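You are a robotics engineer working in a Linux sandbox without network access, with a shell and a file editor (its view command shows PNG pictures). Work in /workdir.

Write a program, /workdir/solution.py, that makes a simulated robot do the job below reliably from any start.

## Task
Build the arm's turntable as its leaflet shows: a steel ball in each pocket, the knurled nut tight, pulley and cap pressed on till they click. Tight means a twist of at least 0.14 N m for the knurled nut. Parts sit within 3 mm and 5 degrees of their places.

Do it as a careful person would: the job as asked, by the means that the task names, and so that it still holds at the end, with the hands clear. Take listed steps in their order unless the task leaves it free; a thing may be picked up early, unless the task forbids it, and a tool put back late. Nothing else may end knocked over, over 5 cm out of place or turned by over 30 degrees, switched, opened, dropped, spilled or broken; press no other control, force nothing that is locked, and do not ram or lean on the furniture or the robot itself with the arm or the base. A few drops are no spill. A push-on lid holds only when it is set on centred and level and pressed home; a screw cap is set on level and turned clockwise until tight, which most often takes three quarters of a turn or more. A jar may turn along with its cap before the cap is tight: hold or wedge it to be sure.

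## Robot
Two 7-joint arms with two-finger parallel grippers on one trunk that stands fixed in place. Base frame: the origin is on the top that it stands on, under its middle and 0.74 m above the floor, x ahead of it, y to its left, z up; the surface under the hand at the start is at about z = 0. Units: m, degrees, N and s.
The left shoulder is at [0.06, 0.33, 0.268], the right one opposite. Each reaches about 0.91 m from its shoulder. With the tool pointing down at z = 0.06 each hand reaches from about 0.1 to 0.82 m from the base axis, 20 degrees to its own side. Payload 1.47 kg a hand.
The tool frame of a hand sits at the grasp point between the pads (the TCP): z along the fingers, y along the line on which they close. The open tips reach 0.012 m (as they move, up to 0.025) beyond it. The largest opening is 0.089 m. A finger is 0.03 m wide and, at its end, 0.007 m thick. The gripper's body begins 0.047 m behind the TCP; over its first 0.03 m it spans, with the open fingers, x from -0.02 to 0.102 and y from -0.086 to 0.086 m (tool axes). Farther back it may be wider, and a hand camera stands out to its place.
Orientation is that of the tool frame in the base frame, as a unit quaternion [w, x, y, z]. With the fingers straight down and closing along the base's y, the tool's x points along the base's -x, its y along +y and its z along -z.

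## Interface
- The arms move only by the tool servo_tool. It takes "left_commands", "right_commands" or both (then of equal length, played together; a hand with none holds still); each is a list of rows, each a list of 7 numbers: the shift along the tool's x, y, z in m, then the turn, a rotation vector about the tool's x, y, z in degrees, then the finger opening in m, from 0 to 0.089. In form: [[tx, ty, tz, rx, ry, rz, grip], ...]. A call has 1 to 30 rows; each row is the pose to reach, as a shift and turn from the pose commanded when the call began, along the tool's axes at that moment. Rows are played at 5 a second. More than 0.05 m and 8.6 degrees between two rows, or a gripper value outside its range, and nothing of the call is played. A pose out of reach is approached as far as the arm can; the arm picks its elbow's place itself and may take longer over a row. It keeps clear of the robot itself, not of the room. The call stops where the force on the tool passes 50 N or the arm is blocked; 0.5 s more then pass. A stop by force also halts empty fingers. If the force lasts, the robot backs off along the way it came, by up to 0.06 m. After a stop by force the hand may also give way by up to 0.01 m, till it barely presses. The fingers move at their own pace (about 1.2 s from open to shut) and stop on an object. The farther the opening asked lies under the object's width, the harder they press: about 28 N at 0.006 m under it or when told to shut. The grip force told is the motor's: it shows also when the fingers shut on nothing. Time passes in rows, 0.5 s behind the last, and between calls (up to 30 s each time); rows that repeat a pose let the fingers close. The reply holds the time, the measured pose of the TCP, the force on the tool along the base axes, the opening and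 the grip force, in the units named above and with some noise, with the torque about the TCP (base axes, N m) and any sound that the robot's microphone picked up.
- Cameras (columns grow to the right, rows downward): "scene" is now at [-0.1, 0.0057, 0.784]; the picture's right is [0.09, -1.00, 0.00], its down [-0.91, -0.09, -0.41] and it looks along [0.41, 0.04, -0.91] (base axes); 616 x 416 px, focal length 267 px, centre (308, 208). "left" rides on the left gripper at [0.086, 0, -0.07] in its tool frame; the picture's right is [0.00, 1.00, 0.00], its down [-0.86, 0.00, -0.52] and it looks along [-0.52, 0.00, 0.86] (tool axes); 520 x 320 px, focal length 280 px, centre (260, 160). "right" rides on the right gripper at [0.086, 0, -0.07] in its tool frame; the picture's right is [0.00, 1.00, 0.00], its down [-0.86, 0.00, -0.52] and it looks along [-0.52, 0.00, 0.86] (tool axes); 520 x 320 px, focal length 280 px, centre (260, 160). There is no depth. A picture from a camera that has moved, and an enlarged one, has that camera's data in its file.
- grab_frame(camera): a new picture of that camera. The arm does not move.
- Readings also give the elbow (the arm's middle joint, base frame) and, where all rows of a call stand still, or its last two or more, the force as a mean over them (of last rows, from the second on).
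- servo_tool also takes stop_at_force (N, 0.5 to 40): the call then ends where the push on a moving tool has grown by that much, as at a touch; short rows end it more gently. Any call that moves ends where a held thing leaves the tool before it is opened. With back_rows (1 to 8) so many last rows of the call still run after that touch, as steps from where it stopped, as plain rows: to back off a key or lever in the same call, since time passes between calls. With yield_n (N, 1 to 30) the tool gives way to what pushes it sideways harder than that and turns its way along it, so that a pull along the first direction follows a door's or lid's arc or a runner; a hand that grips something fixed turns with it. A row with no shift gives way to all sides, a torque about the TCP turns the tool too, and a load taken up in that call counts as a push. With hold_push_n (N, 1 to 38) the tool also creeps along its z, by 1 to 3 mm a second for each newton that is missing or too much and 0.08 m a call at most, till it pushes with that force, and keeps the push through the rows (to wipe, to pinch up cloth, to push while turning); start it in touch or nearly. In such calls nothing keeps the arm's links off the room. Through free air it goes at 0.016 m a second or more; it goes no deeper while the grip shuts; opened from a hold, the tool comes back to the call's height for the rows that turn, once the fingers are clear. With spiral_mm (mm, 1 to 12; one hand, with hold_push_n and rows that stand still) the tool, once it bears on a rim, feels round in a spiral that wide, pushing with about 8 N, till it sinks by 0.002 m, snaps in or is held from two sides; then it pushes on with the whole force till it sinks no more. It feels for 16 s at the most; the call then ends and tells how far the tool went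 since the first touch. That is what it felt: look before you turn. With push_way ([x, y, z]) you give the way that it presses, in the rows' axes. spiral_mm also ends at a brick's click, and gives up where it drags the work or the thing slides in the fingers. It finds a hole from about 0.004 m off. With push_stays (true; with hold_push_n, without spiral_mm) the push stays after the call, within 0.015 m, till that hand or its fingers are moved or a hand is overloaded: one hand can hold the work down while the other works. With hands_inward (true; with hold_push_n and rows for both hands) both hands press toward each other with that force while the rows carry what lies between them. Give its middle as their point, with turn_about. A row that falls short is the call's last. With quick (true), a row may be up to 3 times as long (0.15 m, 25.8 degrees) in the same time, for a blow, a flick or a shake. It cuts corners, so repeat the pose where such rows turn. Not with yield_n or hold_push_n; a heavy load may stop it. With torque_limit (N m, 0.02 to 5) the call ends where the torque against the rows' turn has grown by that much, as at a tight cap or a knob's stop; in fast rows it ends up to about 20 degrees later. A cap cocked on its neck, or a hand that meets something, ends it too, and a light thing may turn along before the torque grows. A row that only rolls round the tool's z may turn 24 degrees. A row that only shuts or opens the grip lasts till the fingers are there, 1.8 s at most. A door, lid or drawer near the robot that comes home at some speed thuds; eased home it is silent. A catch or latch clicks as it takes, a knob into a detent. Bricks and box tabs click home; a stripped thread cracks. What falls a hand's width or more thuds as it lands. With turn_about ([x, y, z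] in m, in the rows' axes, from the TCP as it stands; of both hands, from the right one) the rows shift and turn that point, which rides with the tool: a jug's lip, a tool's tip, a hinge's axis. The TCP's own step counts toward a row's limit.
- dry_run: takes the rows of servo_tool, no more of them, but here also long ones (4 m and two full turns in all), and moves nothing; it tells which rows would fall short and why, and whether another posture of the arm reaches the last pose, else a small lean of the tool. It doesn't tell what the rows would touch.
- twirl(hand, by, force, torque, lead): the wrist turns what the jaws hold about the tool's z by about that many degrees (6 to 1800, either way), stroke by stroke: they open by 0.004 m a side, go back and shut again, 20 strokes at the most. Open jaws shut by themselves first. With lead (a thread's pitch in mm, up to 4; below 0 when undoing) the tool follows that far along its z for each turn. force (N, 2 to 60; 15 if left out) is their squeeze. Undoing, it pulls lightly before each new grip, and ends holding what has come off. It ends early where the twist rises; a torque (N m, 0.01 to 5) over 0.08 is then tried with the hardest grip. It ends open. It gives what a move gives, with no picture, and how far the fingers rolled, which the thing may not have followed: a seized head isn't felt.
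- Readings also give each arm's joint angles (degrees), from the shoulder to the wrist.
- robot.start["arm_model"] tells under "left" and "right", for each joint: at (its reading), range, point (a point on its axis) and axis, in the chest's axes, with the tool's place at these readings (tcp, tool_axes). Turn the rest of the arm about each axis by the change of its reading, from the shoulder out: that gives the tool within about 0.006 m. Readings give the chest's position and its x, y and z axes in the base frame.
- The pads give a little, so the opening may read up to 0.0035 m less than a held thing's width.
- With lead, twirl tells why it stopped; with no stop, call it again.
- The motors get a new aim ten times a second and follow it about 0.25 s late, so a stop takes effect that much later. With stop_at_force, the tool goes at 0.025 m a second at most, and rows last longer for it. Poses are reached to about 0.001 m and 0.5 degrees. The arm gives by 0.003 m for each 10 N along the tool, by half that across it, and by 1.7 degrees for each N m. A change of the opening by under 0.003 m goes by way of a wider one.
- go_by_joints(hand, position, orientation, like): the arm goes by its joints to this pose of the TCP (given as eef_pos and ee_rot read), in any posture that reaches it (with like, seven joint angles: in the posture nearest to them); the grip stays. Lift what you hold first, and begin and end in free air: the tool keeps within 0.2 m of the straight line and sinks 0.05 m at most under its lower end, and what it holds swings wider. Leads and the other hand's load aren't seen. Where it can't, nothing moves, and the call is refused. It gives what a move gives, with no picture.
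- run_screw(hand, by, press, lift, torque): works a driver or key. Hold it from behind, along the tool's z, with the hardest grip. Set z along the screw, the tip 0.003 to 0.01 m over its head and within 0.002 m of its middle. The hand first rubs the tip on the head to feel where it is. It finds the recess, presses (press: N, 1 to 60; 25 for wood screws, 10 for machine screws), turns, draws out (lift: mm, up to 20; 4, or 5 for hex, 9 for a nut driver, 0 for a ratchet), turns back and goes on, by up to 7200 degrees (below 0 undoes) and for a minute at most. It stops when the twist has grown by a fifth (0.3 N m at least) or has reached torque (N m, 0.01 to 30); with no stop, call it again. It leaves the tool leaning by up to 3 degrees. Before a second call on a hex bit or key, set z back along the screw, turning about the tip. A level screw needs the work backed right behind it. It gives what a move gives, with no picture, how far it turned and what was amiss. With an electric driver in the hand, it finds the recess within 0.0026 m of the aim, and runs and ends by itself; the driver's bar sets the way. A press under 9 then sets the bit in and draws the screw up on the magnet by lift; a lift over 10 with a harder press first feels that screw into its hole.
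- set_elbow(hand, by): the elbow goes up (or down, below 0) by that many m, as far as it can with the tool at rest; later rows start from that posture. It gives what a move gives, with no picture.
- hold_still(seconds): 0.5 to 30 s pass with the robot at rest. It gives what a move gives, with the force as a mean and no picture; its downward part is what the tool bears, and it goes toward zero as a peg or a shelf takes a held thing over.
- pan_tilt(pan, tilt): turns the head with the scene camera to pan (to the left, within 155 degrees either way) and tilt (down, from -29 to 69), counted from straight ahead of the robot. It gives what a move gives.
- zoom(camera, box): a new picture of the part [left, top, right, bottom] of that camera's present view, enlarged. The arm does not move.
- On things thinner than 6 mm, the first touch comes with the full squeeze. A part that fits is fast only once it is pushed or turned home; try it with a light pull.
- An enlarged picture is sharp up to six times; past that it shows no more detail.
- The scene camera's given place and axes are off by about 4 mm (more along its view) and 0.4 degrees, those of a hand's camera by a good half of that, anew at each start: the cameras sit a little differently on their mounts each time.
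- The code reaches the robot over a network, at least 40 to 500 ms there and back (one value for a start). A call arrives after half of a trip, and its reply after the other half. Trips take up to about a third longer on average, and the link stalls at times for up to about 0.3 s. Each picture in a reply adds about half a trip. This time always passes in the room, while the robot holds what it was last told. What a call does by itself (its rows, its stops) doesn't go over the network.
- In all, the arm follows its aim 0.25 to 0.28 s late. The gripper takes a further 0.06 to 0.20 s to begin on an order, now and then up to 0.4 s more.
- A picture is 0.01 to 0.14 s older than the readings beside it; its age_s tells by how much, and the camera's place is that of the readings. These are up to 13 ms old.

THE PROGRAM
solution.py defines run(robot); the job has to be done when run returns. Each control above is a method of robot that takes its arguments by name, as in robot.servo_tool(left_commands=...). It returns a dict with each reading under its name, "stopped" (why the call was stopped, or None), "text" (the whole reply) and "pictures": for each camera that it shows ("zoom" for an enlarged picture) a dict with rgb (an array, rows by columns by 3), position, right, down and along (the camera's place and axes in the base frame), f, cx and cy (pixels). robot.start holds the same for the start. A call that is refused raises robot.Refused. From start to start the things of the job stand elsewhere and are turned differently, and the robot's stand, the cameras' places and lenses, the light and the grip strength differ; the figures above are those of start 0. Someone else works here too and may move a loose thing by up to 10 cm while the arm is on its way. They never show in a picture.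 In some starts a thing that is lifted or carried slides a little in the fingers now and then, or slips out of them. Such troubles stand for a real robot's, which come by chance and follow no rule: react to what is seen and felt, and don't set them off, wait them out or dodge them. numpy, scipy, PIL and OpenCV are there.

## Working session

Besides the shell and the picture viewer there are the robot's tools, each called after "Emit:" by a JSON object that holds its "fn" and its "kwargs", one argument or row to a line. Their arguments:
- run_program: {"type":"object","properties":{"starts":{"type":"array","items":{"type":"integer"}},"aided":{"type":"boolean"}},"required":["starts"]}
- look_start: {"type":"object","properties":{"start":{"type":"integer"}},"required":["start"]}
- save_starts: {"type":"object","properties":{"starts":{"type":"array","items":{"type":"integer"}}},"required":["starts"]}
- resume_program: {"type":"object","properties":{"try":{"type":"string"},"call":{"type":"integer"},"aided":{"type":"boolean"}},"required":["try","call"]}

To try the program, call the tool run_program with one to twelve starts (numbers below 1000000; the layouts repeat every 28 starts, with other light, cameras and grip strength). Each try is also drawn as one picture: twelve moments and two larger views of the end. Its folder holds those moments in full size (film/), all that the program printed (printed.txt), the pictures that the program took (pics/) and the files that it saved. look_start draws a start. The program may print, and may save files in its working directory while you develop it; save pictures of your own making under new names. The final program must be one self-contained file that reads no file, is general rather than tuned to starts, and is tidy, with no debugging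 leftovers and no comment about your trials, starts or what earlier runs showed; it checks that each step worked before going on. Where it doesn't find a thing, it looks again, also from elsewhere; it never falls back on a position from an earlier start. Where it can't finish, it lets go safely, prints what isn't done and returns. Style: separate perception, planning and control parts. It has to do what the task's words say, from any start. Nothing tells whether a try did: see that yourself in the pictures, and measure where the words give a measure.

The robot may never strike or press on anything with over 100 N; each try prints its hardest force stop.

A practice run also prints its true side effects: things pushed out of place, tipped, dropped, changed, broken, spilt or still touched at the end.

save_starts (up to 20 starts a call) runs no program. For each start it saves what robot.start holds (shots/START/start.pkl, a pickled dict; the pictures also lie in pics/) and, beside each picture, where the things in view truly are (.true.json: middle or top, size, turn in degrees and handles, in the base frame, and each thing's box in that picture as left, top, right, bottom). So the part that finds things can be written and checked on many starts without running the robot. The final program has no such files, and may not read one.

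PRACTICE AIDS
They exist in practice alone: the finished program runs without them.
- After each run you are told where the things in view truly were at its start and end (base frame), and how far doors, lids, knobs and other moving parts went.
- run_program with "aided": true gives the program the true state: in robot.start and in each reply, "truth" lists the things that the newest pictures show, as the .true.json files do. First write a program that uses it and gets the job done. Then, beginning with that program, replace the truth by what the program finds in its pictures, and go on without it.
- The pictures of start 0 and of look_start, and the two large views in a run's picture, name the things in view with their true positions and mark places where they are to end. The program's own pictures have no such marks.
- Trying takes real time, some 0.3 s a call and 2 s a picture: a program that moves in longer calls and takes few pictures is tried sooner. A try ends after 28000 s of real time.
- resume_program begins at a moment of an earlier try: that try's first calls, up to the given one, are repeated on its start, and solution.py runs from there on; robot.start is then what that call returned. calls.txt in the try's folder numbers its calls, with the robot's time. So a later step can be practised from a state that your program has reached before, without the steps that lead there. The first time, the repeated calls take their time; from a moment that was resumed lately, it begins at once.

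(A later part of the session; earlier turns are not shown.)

View /workdir/m.png

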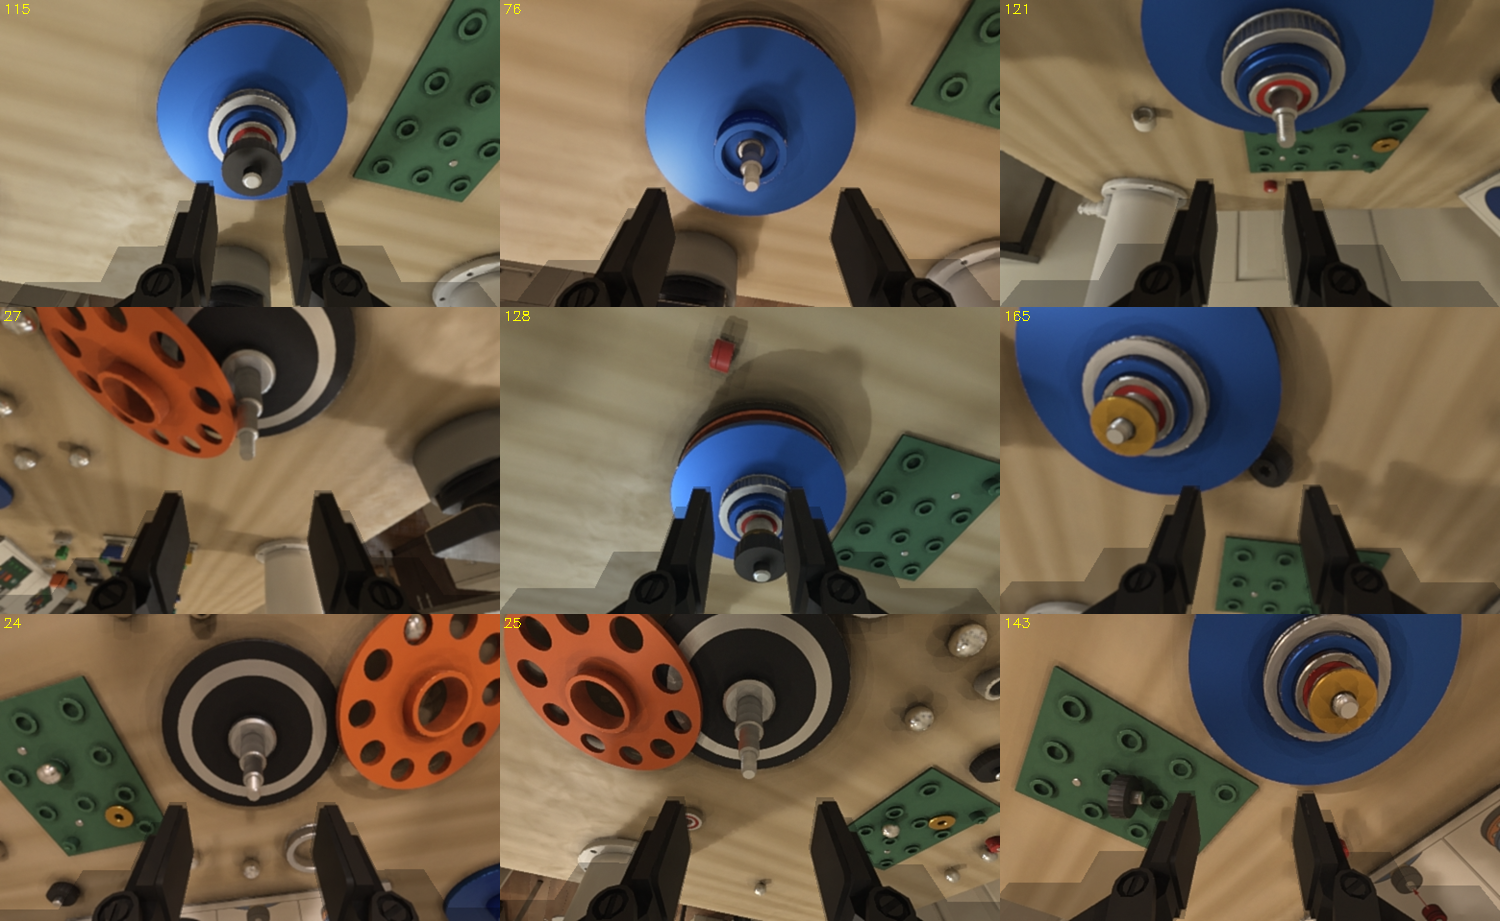

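```bash
cd /workdir; ls; ls dev runs; wc -l src/*; cat src/00_head.py src/10_geometry.py src/20_parts.py
```

```text
__pycache__
dev
m.png
m2.png
mont.py
pics
runs
shots
solution.py
src
start0
dev:
a1.py
a2.py
a3.py
a4.py
a5.py
a6.py
a7.py
build.sh
cal0.npy
data.py
drop.py
e1.py
e2.py
e3.py
e4.py
e5.py
e6.py
ed.py
fit0.py
ins.sh
kin.py
lib.py
log.py
m0.py
m1.py
m2.py
m3.py
m4.py
m5.py
m6.py
m7.py
m8.py
m9.py
mk.sh
refused.sh
show.py
t_back.py
t_cls.py
t_det.py
t_det2.py
t_edges.py
t_edges2.py
t_fit.py
t_fp.py
t_held.py
t_pale.py
t_plan.py
t_rad.py
t_refit.py
t_seat.py
t_tray.py
tr.sh
trace.py
xlib.py

runs:
002_start0
003_start0
004_start0
005_start0
006_start11
007_start11
008_start1
008_start10
008_start11
008_start3
008_start4
008_start6
008_start9
009_start0
010_start0
011_start0
012_start0
013_start0
014_start0
015_start0
016_start0
017_start0
018_start0
019_start0
020_start0
021_start0
022_start1
022_start10
022_start11
022_start3
023_start1
023_start11
023_start2
023_start28
023_start4
023_start5
023_start7
023_start9
024_start1
024_start10
024_start11
024_start2
024_start4
024_start5
024_start7
024_start9
025_start0
025_start12
025_start13
025_start3
025_start32
025_start35
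025_start38
025_start39
025_start6
025_start8
   16 src/00_head.py
  110 src/10_geometry.py
   70 src/20_parts.py
  357 src/30_perception.py
  448 src/40_planning.py
  221 src/50_control.py
  552 src/60_job.py
 1774 total
"""Build the turntable of the leaflet: cage, ten balls, platter, pulley, bearing, spacer, washer, nut, cap.

Sections: geometry, the parts, perception, planning, control, the job. Lengths are in metres.
"""
from contextlib import suppress
from copy import copy
from dataclasses import dataclass, field, replace
from functools import partial
from heapq import heappop, heappush
from itertools import product

import cv2
import numpy as np
from scipy import ndimage
from scipy.optimize import least_squares
from scipy.spatial.transform import Rotation


# ---------------------------------------------------------------- geometry

UP = np.array([0.0, 0.0, 1.0])


def rotation(axis, angle):
    """Rotation matrices about unit axes (..., 3) by angles (...) in radians."""
    axis, angle = np.asarray(axis, float), np.asarray(angle, float)
    x, y, z = np.moveaxis(axis, -1, 0)
    o = np.zeros_like(x)
    k = np.stack([np.stack([o, -z, y], -1), np.stack([z, o, -x], -1), np.stack([-y, x, o], -1)], -2)
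    return np.eye(3) + np.sin(angle)[..., None, None] * k + (1 - np.cos(angle))[..., None, None] * (k @ k)


def from_rotvec(vector):
    return Rotation.from_rotvec(vector).as_matrix()


def to_rotvec(matrix):
    return Rotation.from_matrix(matrix).as_rotvec()


def norm(v):
    return np.linalg.norm(v, axis=-1)


def unit(v):
    v = np.asarray(v, float)
    return v / np.maximum(norm(v), 1e-12)[..., None]


def dot(a, b):
    return np.sum(a * b, -1)


def turned(matrix, v):
    return np.sum(matrix * np.asarray(v)[..., None, :], -1)


def angle_about(axis, a, b):
    """The turn about an axis that brings direction a round to direction b."""
    return np.arctan2(dot(axis, np.cross(a, b)), dot(a, b) - dot(axis, a) * dot(axis, b))


def apart(a, b):
    """Distance between points as seen from above."""
    return norm(np.asarray(a)[..., :2] - np.asarray(b)[..., :2])


def at_height(point, z):
    return np.array([point[0], point[1], z])


def circle(radius, z, angles):
    return np.stack(np.broadcast_arrays(radius * np.cos(angles), radius * np.sin(angles), z), -1)


def round_angles(count):
    return np.arange(count) * 2 * np.pi / count


def ramp(value, start, end):
    """0 at start, 1 at end, level beyond both."""
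    return np.clip((value - start) / (end - start), 0, 1)


@dataclass(frozen=True, eq=False)
class Pose:
    """A frame: its origin, and its axes as the columns of a matrix."""
    position: np.ndarray
    axes: np.ndarray = field(default_factory=lambda: np.eye(3))

    def __matmul__(self, inner):
        return Pose(self.place(inner.position), self.axes @ inner.axes)

    def inverse(self):
        return Pose(-self.position @ self.axes, self.axes.T)

    def place(self, local_points):
        return np.asarray(local_points) @ self.axes.T + self.position

    def local(self, points):
        return (np.asarray(points) - self.position) @ self.axes

    def shifted(self, shift):
        return Pose(self.position + shift, self.axes)

    def raised(self, height):
        return self.shifted(height * UP)

    def backed(self, distance):
        return self.shifted(-distance * self.axes[:, 2])

    def toward(self, other, share):
        turn = to_rotvec(self.axes.T @ other.axes)
        return Pose(self.position + share * (other.position - self.position), self.axes @ from_rotvec(share * turn))

    def turn_to(self, other):
        return np.degrees(norm(to_rotvec(self.axes.T @ other.axes)))


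def hand_axes(yaw, pitch=0.0):
    """Tool axes with the fingers down, the camera facing along yaw, and the fingers pitched that way (degrees)."""
    return Rotation.from_euler('ZY', [yaw, -pitch], degrees=True).as_matrix() @ np.diag([-1.0, 1.0, -1.0])


def yaw_and_pitch(axes):
    return np.degrees(np.arctan2(-axes[0, 1], axes[1, 1])), np.degrees(np.arcsin(-axes[2, 0]))


# ---------------------------------------------------------------- the parts

def mm(*rows):
    return np.array(rows) / 1000


@dataclass(frozen=True, eq=False)
class Part:
    """A round part; heights count from its foot. A ring is (inner radius, outer radius, height) in mm."""
    name: str
    body: np.ndarray      # rows of radius, top: the cylinders that enclose it
    edges: np.ndarray     # rows of radius, height at the far side, height at the near side: its outline
    patches: tuple        # its look from above: pairs of a colour and a ring
    contrast: tuple = ()  # a ring, another ring, and by how much the first is lighter (log ratio)
    hue: str = ''         # a colour that alone marks its outline
    crisp: float = 0.45   # how well its outline fits at least, where it really is
    width: float = 0.0    # between the fingers
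    tips: float = 0.0     # height of the fingertips that grip it
    seat: float = 0.0     # height of its foot on the finished turntable
    slack: float = 0.003  # how far over its seat it may be let go

    @property
    def radius(self):
        return self.body[0, 0]

    @property
    def height(self):
        return self.body[-1, 1]


BASE = Part('base', mm((70, 16), (18, 24), (8.5, 57), (5.8, 92)), mm((46.8, 16, 16), (57.2, 16, 16)),
            (('pale', (48, 56, 16)), ('not table', (59, 68, 16)), ('not table', (28, 45, 16))),
            ((48, 56, 16), (60, 67, 16), 0.45))
CAGE = Part('ball cage', mm((69.5, 7), (22, 17)), mm((68.5, 5.4, 0.7)),
            (('orange', (64, 68, 7)), ('orange', (26, 40, 7)), ('not orange', (72, 78, 4))),
            hue='orange', width=0.044, tips=0.0095, seat=0.016)
BALL = Part('steel ball', mm((9.5, 14), (8.3, 17), (5.8, 19)), mm((9.5, 9.5, 9.5)),
            (('pale', (3, 5.5, 13)), ('not pale', (10, 13, 10)), ('table', (12, 18, 9))),
            ((0, 4, 14), (7, 12, 11), 0.1), crisp=0.27, width=0.019, tips=0.005, seat=0.016)
PLATTER = Part('platter', mm((68, 8), (22, 28)), mm((67.5, 7.7, 7)),
               (('blue', (58, 66, 8)), ('blue', (26, 50, 8)), ('not blue', (71, 77, 4))),
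               hue='blue', width=0.044, tips=0.012, seat=0.035)
PULLEY = Part('pulley', mm((29.5, 14)), mm((29.4, 14, 14), (23.6, 14, 14)),
              (('pale', (24, 28, 14)), ('table', (0, 14, 7)), ('table', (34, 41, 7))),
              width=0.059, tips=0.004, seat=0.043)
BEARING = Part('bearing', mm((16, 10)), mm((16, 9.7, 9.7), (12.7, 9.8, 9.8), (8.85, 9.7, 9.7)),
               (('red', (9.7, 11.7, 9.3)), ('not red', (0, 7, 9.3)), ('not red', (14, 17, 9.3)), ('table', (19, 25, 5))),
               width=0.032, tips=0.0025, seat=0.057, slack=0.007)
SPACER = Part('spacer', mm((9.5, 13)), mm((9.5, 12.5, 0.5), (6.15, 12, 12)),
              (('pale', (7, 9, 13)), ('table', (13, 19, 7))), ((7, 9, 13), (2.5, 5, 13), 0.35),
              width=0.019, tips=0.004, seat=0.067)
WASHER = Part('washer', mm((13, 4)), mm((13, 3.7, 3.7), (4.35, 3.4, 3.4)),
              (('yellow', (6, 12, 4)), ('not yellow', (15, 18, 2)), ('table', (16, 22, 2))),
              width=0.026, tips=0.0, seat=0.080)
NUT = Part('knurled nut', mm((17, 14), (5, 22)), mm((16.5, 13.7, 2.6), (5, 21.1, 21.1)),
           (('dark', (10, 16, 14)), ('table', (22, 28, 7))), ((0, 3, 22), (10, 16, 14), 0.5),
           width=0.034, tips=0.004, seat=0.0845)
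CAP = Part('encoder cap', mm((10, 14)), mm((9.85, 12.6, 0.6), (4, 13.8, 13.8)),
           (('red', (5.5, 9, 14)), ('not red', (14, 18, 7)), ('table', (14, 20, 7))),
           width=0.020, tips=0.004, seat=0.0985)
TRAY_RING = Part('tray ring', mm((9, 8)), mm((9, 8, 4)),
                 (('green', (0, 9, 8)),), ((6.3, 8.3, 8), (0, 5, 8), 0.17))
ORDER = (CAGE, BALL, PLATTER, PULLEY, BEARING, SPACER, WASHER, NUT, CAP)

POCKETS = 10
POCKET_CIRCLE = 0.052
THREAD_PITCH_MM = 1.25
TRAY_TOP = 0.004
```

```bash
cd /workdir; cat src/30_perception.py
```

```text
# ---------------------------------------------------------------- perception

GREY_FROM_WOOD = np.array([-0.10, 0.19])   # step in (log R/G, log B/G) from the table's wood to neutral grey
HUES = {'red': (-27, 16, 0.25), 'orange': (-55, -28, 0.38), 'yellow': (-90, -58, 0.38),
        'blue': (110, 155, 0.38), 'green': (185, 235, 0.18)}   # range of hue, least strength


def log_colour(rgb):
    return np.log(rgb.astype(np.float32) + 6)


def chroma(logs):
    return logs[..., ::2] - logs[..., 1:2]


def commonest_chroma(rgb):
    """The tint of the table, in a picture that is mostly of the table."""
    logs = log_colour(cv2.blur(rgb, (5, 5))[::3, ::3]).reshape(-1, 3)
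    tints = chroma(logs)
    tints = tints[(logs[:, 1] > np.log(70)) & (tints[:, 0] - tints[:, 1] > 0.36)]
    centre = np.median(tints, 0)
    for width in (0.15, 0.08, 0.04, 0.04):
        centre = np.average(tints, 0, 1e-9 + np.exp(-0.5 * (norm(tints - centre) / width) ** 2))
    return centre


def colour_maps(rgb, wood):
    """For each colour name, how far each pixel is of that colour (0 to 1); under 'light', its log brightness."""
    logs = log_colour(cv2.GaussianBlur(rgb, (0, 0), 0.7))
    tint = chroma(logs) - (wood + GREY_FROM_WOOD).astype(np.float32)
    strength, hue = norm(tint), np.degrees(np.arctan2(tint[..., 1], tint[..., 0]))
    greyness = 1 + tint @ GREY_FROM_WOOD / (GREY_FROM_WOOD @ GREY_FROM_WOOD)
    maps = {}
    for name, (low, high, least) in HUES.items():
        beside = abs((hue - (low + high) / 2 + 180) % 360 - 180) - (high - low) / 2
        maps[name] = ramp(beside, 4, -4) * ramp(strength, least, 1.45 * least)
    woody = ramp(norm(tint + GREY_FROM_WOOD), 0.15, 0.1)
    lit = logs[..., 1][woody > 0.9]
    maps['light'] = logs[..., 1] - (np.percentile(lit, 60) if lit.size > 0.05 * woody.size else np.log(150))
    maps['dark'] = ramp(maps['light'], -0.55, -0.8) * ramp(strength, 0.4, 0.28)
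    maps['pale'] = ramp(maps['light'], -0.75, -0.5) * ramp(greyness, 0.42, 0.66) * ramp(strength, 0.24, 0.16)
    maps['wood'] = woody * ramp(maps['light'], -1.1, -0.8)
    maps['table'] = np.maximum(maps['wood'], maps['green'])
    return {name: values.astype(np.float32) for name, values in maps.items()}


class View:
    """A picture, the pose that it was taken from, and the pixels that the robot does not hide."""

    def __init__(self, picture, wood):
        self.rgb = np.ascontiguousarray(picture['rgb'], np.uint8)
        self.focal, self.centre = picture['f'], np.array([picture['cx'], picture['cy']]) - 0.5
        axes = np.array([picture['right'], picture['down'], picture['along']]).T
        self.told = self.pose = Pose(np.array(picture['position']), from_rotvec(to_rotvec(axes)))
        self.clear = np.ones(self.rgb.shape[:2], np.float32)
        self.logs = cv2.GaussianBlur(log_colour(self.rgb), (0, 0), 0.8)
        self.colours = colour_maps(self.rgb, wood)

    def project(self, points, pose=None):
        local = (pose or self.pose).local(points)
        return self.centre + self.focal * local[..., :2] / np.maximum(local[..., 2:], 1e-3)

    def pixel_size(self, point):
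        return self.pose.local(point)[2] / self.focal

    def without(self, solids):
        """This view with convex solids masked out, each given by its corner points."""
        view = copy(self)
        view.clear = self.clear.copy()
        for corners in solids:
            ahead = corners[self.pose.local(corners)[:, 2] > 0.01]
            if len(ahead):
                cv2.fillConvexPoly(view.clear, cv2.convexHull(self.project(ahead).astype(np.int32)), 0.0)
        return view

    def against_anything(self, part):
        """This view with all that lacks a part's main colour counted as the table."""
        view = copy(self)
        view.colours = {**self.colours, 'table': 1 - self.colours[part.patches[0][0]]}
        return view

    @staticmethod
    def sample(image, pixels):
        """Values of an image at pixels (rows, columns, 2); 0 outside it."""
        return cv2.remap(image, pixels.astype(np.float32), None, cv2.INTER_LINEAR)

    def sees(self, points):
        return self.sample(self.clear, self.project(np.reshape(points, (1, -1, 3))))[0] > 0.99

    def colour_map(self, colour):
        return 1 - self.colours[colour[4:]] if colour.startswith('not ') else self.colours[colour]

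    def mean(self, colour, points):
        """The mean of a colour map over those of the points that show."""
        pixels = self.project(np.reshape(points, (1, -1, 3)))
        clear = self.sample(self.clear, pixels)
        return float(np.sum(self.sample(self.colour_map(colour), pixels) * clear) / max(clear.sum(), 1))


class Overhead:
    """A square grid over the table on which a view is seen as from straight above."""

    def __init__(self, view, centre, half, step=None):
        self.view = view
        self.step = step or max(0.001, 0.8 * view.pixel_size(centre), half / 250)
        ticks = np.arange(-half, half, self.step)
        self.points = np.stack(np.meshgrid(centre[0] + ticks, centre[1] + ticks, [centre[2]], indexing='ij'), -1)[:, :, 0]
        self.pixels = {}

    def image(self, source, height):
        if height not in self.pixels:
            self.pixels[height] = self.view.project(self.points + height * UP)
        return self.view.sample(source, self.pixels[height])

    def ring_mean(self, colour, ring):
        """The mean of a colour map over a ring round each grid point, and the share of the ring that shows."""
        inner, outer, height = mm(*ring)
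        reach = int(outer / self.step) + 1
        radii = np.hypot(*np.mgrid[-reach:reach + 1, -reach:reach + 1])
        kernel = ramp(radii - inner / self.step, -0.5, 0.5) * ramp(outer / self.step - radii, -0.5, 0.5)
        kernel = (kernel / kernel.sum()).astype(np.float32)
        total, seen = (cv2.filter2D(self.image(image, height), -1, kernel, borderType=cv2.BORDER_CONSTANT)
                       for image in (self.view.colour_map(colour) * self.view.clear, self.view.clear))
        return total / np.maximum(seen, 0.05), seen

    def likeness(self, part):
        """How much each grid point looks like the foot of a part (0 to 1)."""
        score = 1.0
        for colour, ring in part.patches:
            mean, shown = self.ring_mean(colour, ring)
            plenty = ramp(mean, 0.55, 0.9) if colour.startswith('not ') else ramp(mean, 0.35, 0.75)
            score = score * (0.8 * plenty + 0.2 * np.clip(mean, 0, 1)) * ramp(shown, 0.4, 0.85 - 4 * part.radius)
        if part.contrast:
            lighter, darker, by = part.contrast
            excess = self.ring_mean('light', lighter)[0] - self.ring_mean('light', darker)[0] - by
            score = score * (0.9 * ramp(excess, -0.12, 0.05) + 0.1 * ramp(excess, 0, 0.6))
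        return score.astype(np.float32)


@dataclass(eq=False)
class Thing:
    """A part found lying somewhere, and what has been tried on it."""
    part: Part
    foot: np.ndarray
    score: float = 1.0
    stray: bool = False   # it has fallen, and may lie on other things
    doubts: int = 0
    tried_yaws: list = field(default_factory=list)
    tried_arms: list = field(default_factory=list)

    @property
    def belief(self):
        return self.score - 0.12 * self.doubts


def detect(view, centre, half, parts, least=0.55):
    """The parts that a view shows standing in a square round centre, at its height."""
    overhead, peaks, things = Overhead(view, centre, half + max(part.radius for part in parts) + 0.01), [], []
    for part in parts:
        score = overhead.likeness(part)
        smooth = cv2.GaussianBlur(score, (0, 0), max(0.6, 0.001 / overhead.step))
        highest = ndimage.maximum_filter(smooth, 2 * int(part.radius / overhead.step) + 1)
        peaks += [Thing(part, overhead.points[i, j].copy(), float(score[i, j]))
                  for i, j in np.argwhere((smooth >= highest) & (score > least))]
    for peak in sorted(peaks, key=lambda thing: -thing.score - 10 * thing.part.radius):
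        if all(apart(peak.foot, other.foot) > 0.75 * (peak.part.radius + other.part.radius)
               or (peak.part is TRAY_RING) != (other.part is TRAY_RING) for other in things):
            things.append(peak)
    return [thing for thing in things if np.all(abs(thing.foot - centre) <= half)]


def detect_at_any_height(views, centre, part):
    """The places near a centre, at whatever height, where several views agree on a part; the likeliest first."""
    views, step = [view.against_anything(part) for view in views], max(0.001, part.radius / 25)
    heights, scores = np.arange(-0.008, 0.11, 0.004), []
    for height in heights:
        overheads = [Overhead(view, at_height(centre, height), 0.09 + 2 * part.radius, step) for view in views]
        scores.append(np.mean([overhead.likeness(part) for overhead in overheads], 0))
    scores, things = ndimage.gaussian_filter(np.array(scores), 0.7), []
    peaks = (scores >= ndimage.maximum_filter(scores, (9, 13, 13))) & (scores > 0.45)
    for peak in np.argwhere(peaks):
        low, high = np.maximum(peak - (4, 6, 6), 0), peak + (5, 7, 7)
        around = scores[tuple(map(slice, low, high))]
        level, row, column = low + ndimage.center_of_mass(np.maximum(around - 0.75 * scores[tuple(peak)], 0))
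        foot = at_height(overheads[0].points[0, 0], heights[0]) + (step * row, step * column, 0.004 * level)
        things.append(Thing(part, foot, float(scores[tuple(peak)])))
    return sorted(things, key=lambda thing: -thing.score)


def on_tray(view, thing):
    return view.mean('green', thing.foot + circle(thing.part.radius + 0.006, TRAY_TOP, round_angles(24))) > 0.4


def seen_higher(eye, thing, height):
    """The foot that a thing has if it looks the same from a camera, but stands at another height."""
    sight = eye - thing.foot - thing.part.height * (0.5 if thing.part is BALL else 0.8) * UP
    return thing.foot + (height - thing.foot[2]) * sight / sight[2]


def height_on_tray(part, measured):
    """The likeliest height of a part's foot on the tray: only the washer lies anyhow across its rings."""
    if part is WASHER:
        return float(np.clip(measured, TRAY_TOP, TRAY_RING.height))
    return TRAY_RING.height if measured > TRAY_RING.height and part is not BALL else TRAY_TOP


class Outline:
    """The edges of a part at a guessed pose, and how sharp the picture is across each of their points."""

    def __init__(self, view, part, pose, reach):
        eye = pose.local(view.pose.position)
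        if part is BALL:
            pose = self.facing(pose.place([0, 0, part.radius]), view.pose.position, part.radius)
        angles = round_angles(96)
        rings = [(radius, np.where(circle(1, 0, angles) @ eye > radius, near, far)) for radius, far, near in part.edges]
        self.points, beside = (pose.place(np.concatenate([circle(radius, z, angles + step) for radius, z in rings]))
                               for step in (0, 1e-3))
        self.pixels = view.project(self.points)
        self.across = unit(view.project(beside) - self.pixels)[:, ::-1] * [1, -1]
        self.pixel = view.pixel_size(pose.position)
        self.offsets = np.arange(-int(2.4 * reach / self.pixel) - 12, int(2.4 * reach / self.pixel) + 13) / 2
        lines = self.pixels[:, None] + self.across[:, None] * self.offsets[:, None]
        self.shown = ndimage.minimum_filter1d(view.sample(view.clear, lines), 9, axis=1) > 0.99
        profile = 0.5 * view.sample(view.colours[part.hue], lines)[..., None] if part.hue else view.sample(view.logs, lines)
        self.change = 2 * norm(ndimage.gaussian_filter1d(profile, 1.5, axis=1, order=1))

    @staticmethod
    def facing(centre, eye, radius):
        """The pose in which a ball's equator is its outline."""
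        sight = unit(eye - centre)
        side = unit(np.cross([1.0, 0.0, 0.0], sight))
        return Pose(centre - radius * sight, np.stack([np.cross(side, sight), side, sight], 1))

    def sharpness(self):
        """Edge strength (0 to 1) along each line across the outline, less that of the surroundings."""
        strength = self.change / (self.change + 0.04)
        narrow, wide = (ndimage.gaussian_filter1d(strength, max(2 * width / self.pixel, least), axis=1)
                        for width, least in ((0.0002, 0.7), (0.001, 6)))
        return (narrow - wide) * self.shown

    def strongest(self):
        """The points that show a clear edge nearby: their places, the edges' pixels, and the ways across."""
        change = self.change * self.shown * np.exp(-0.5 * (self.offsets / 3) ** 2)
        rows, best = np.arange(len(change)), change[:, 1:-1].argmax(1) + 1
        before, peak, after = (self.change[rows, best + k] for k in (-1, 0, 1))
        offset = self.offsets[best] + np.clip((before - after) / (2 * (before - 2 * peak + after) - 1e-9), -1, 1) / 2
        clear = self.shown[rows, best] & (change[rows, best] > 0.5 * np.median(peak))
        return self.points[clear], (self.pixels + self.across * offset[:, None])[clear], self.across[clear]


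def fit(view, part, pose, reach):
    """Slide a part's outline sideways onto the picture's edges: the best pose, and how well it agrees (0 to about 1)."""
    def gains(points, across, ways):
        return np.stack([dot(view.project(points + 1e-4 * way) - view.project(points), across) / 1e-4 for way in ways])

    for span in (reach, reach / 2, max(reach / 8, 0.0004)):
        outline = Outline(view, part, pose, max(span, 0.002))
        ticks = np.linspace(-span, span, 31)
        shifts = np.stack(np.meshgrid(ticks, ticks), -1).reshape(-1, 2)
        columns = 2 * (shifts @ gains(outline.points, outline.across, pose.axes.T[:2]) - outline.offsets[0])
        rows = np.broadcast_to(np.arange(len(outline.points)), columns.shape)
        scores = view.sample(outline.sharpness().astype(np.float32), np.stack([columns, rows], -1)).sum(1)
        pose = pose.shifted(pose.axes[:, :2] @ shifts[scores.argmax()])
    shown = outline.shown[:, len(outline.offsets) // 2]
    support = float(4 * scores.max() / max(shown.sum(), 0.4 * len(shown)))
    if part.hue and support > 0.3:
        points, pixels, across = Outline(view, part, pose, 0.001).strongest()
        outward = unit(pose.local(points) * [1, 1, 0]) @ pose.axes.T
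        slopes = gains(points, across, [*pose.axes.T[:2], outward]) / 1000
        misses = dot(pixels - view.project(points), across)
        solved = least_squares(lambda x: np.append(x @ slopes - misses, x), np.zeros(3), loss='soft_l1', f_scale=0.5)
        pose = pose.shifted(pose.axes[:, :2] @ solved.x[:2] / 1000)
    return pose, support


def fit_at_any_distance(view, part, pose):
    """As fit, for a camera whose place is known only roughly."""
    sight = unit(pose.position - view.pose.position)
    fits = [fit(view, part, pose.shifted(depth * sight), 0.014) for depth in np.linspace(-0.015, 0.015, 11)]
    return max(fits, key=lambda result: result[1])


def height_on_spindle(views, part, centre):
    """The height at which a part shows on the spindle, or None."""
    heights = np.arange(part.seat, max(BASE.height, part.seat + 0.008) + 0.001, 0.002)
    supports = [np.mean([fit(view, part, Pose(at_height(centre, height)), 0.001)[1] for view in views])
                for height in heights]
    return heights[np.argmax(supports)] if max(supports) > part.crisp * (2 if part.hue else 1) else None


def triangulate(part, sightings, guess):
    """The foot of a part from (camera position, fitted foot) pairs, held weakly to a guessed height."""
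    lift = 0.5 * part.height * UP
    matrix, vector = 1e-3 * np.outer(UP, UP), 1e-3 * (guess[2] + lift[2]) * UP
    for eye, foot in sightings:
        sight = unit(foot + lift - eye)
        square = np.eye(3) - np.outer(sight, sight)
        matrix, vector = matrix + square, vector + square @ eye
    return np.linalg.solve(matrix, vector) - lift


def calibrate(views, feet):
    """From views of the base's white ring: the camera's error on its mount, the base's foot, and the misfit in pixels."""
    edges = [Outline(view, BASE, Pose(foot), 0.001).strongest() for view, foot in zip(views, feet)]

    def misfits(x):
        error = Pose(x[:3], from_rotvec(x[3:6]))
        return np.concatenate([dot(view.project(points - foot + x[6:], view.told @ error) - pixels, across)
                               for view, foot, (points, pixels, across) in zip(views, feet, edges)])

    def with_priors(x):
        return np.concatenate([misfits(x), x[:3] / 0.003, x[3:6] / 0.006, x[8:] / 0.003])

    start = np.concatenate([np.zeros(6), np.mean(feet, 0)])
    x = least_squares(with_priors, least_squares(with_priors, start, x_scale=1e-3).x,
                      loss='soft_l1', f_scale=0.5, x_scale=1e-3).x
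    return Pose(x[:3], from_rotvec(x[3:6])), x[6:], float(np.median(abs(misfits(x))))


def pocket_angles(view, foot, earlier=None):
    """The directions of the cage's pockets; with earlier ones given, in their order."""
    angles = round_angles(180)
    pixels = view.project(foot + circle(np.linspace(0.045, 0.059, 8)[:, None], 0.0215, angles))
    clear, gap = view.sample(view.clear, pixels), view.sample(view.colour_map('not orange'), pixels)
    wave = np.sum(clear * (gap - np.average(gap, weights=clear + 1e-9)) * np.exp(1j * POCKETS * angles))
    first = 0.0 if earlier is None else earlier[0]
    return first + np.angle(wave * np.exp(-1j * POCKETS * first)) / POCKETS + round_angles(POCKETS)


def holds_ball(view, pocket):
    """Whether a pocket shows a ball, which is lighter than the cage round it; None where it is hidden."""
    middle = pocket + BALL.radius * UP
    facing = Outline.facing(middle, view.pose.position, BALL.radius)
    face = facing.place(circle(np.array([[0.002], [0.0045], [0.007]]), BALL.radius, round_angles(16)))
    if view.sees(face).mean() < 0.8:
        return None
    cage = view.mean('light', pocket + circle(0.0135, CAGE.body[0, 1], round_angles(24)))
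    return view.mean('light', face) > cage + 0.15 and view.mean('not orange', face) > 0.5


def backdrop_front(view, rows):
    """For each y, the x at which a leaflet stands; else a limit for the wall, or a near one where that is hidden."""
    xs = np.arange(0.44, 0.85, 0.004)
    pixels = view.project(np.stack(np.meshgrid(xs, rows, [0.0]), -1)[:, :, 0])
    hidden = view.sample(view.clear, pixels) < 0.5
    paper, covered, blue = (view.sample(view.colour_map(colour), pixels) for colour in ('pale', 'not wood', 'blue'))

    def beyond(values, count):
        return ndimage.uniform_filter1d(values, count, axis=1, origin=-(count // 2), mode='nearest')

    begins = (paper > 0.5) & (beyond(np.maximum(covered, hidden), 24) > 0.85) & (beyond(blue, 6) < 0.4) & ~hidden
    feet = xs[begins.argmax(1)][begins[:, xs < 0.62].any(1)]
    wall = 0.18 + (np.median(feet) if len(feet) else 0.5)
    begins |= (hidden & (xs > wall - 0.15)) | (xs > wall)
    return ndimage.median_filter(ndimage.grey_opening(xs[begins.argmax(1)], 3), 7)
```

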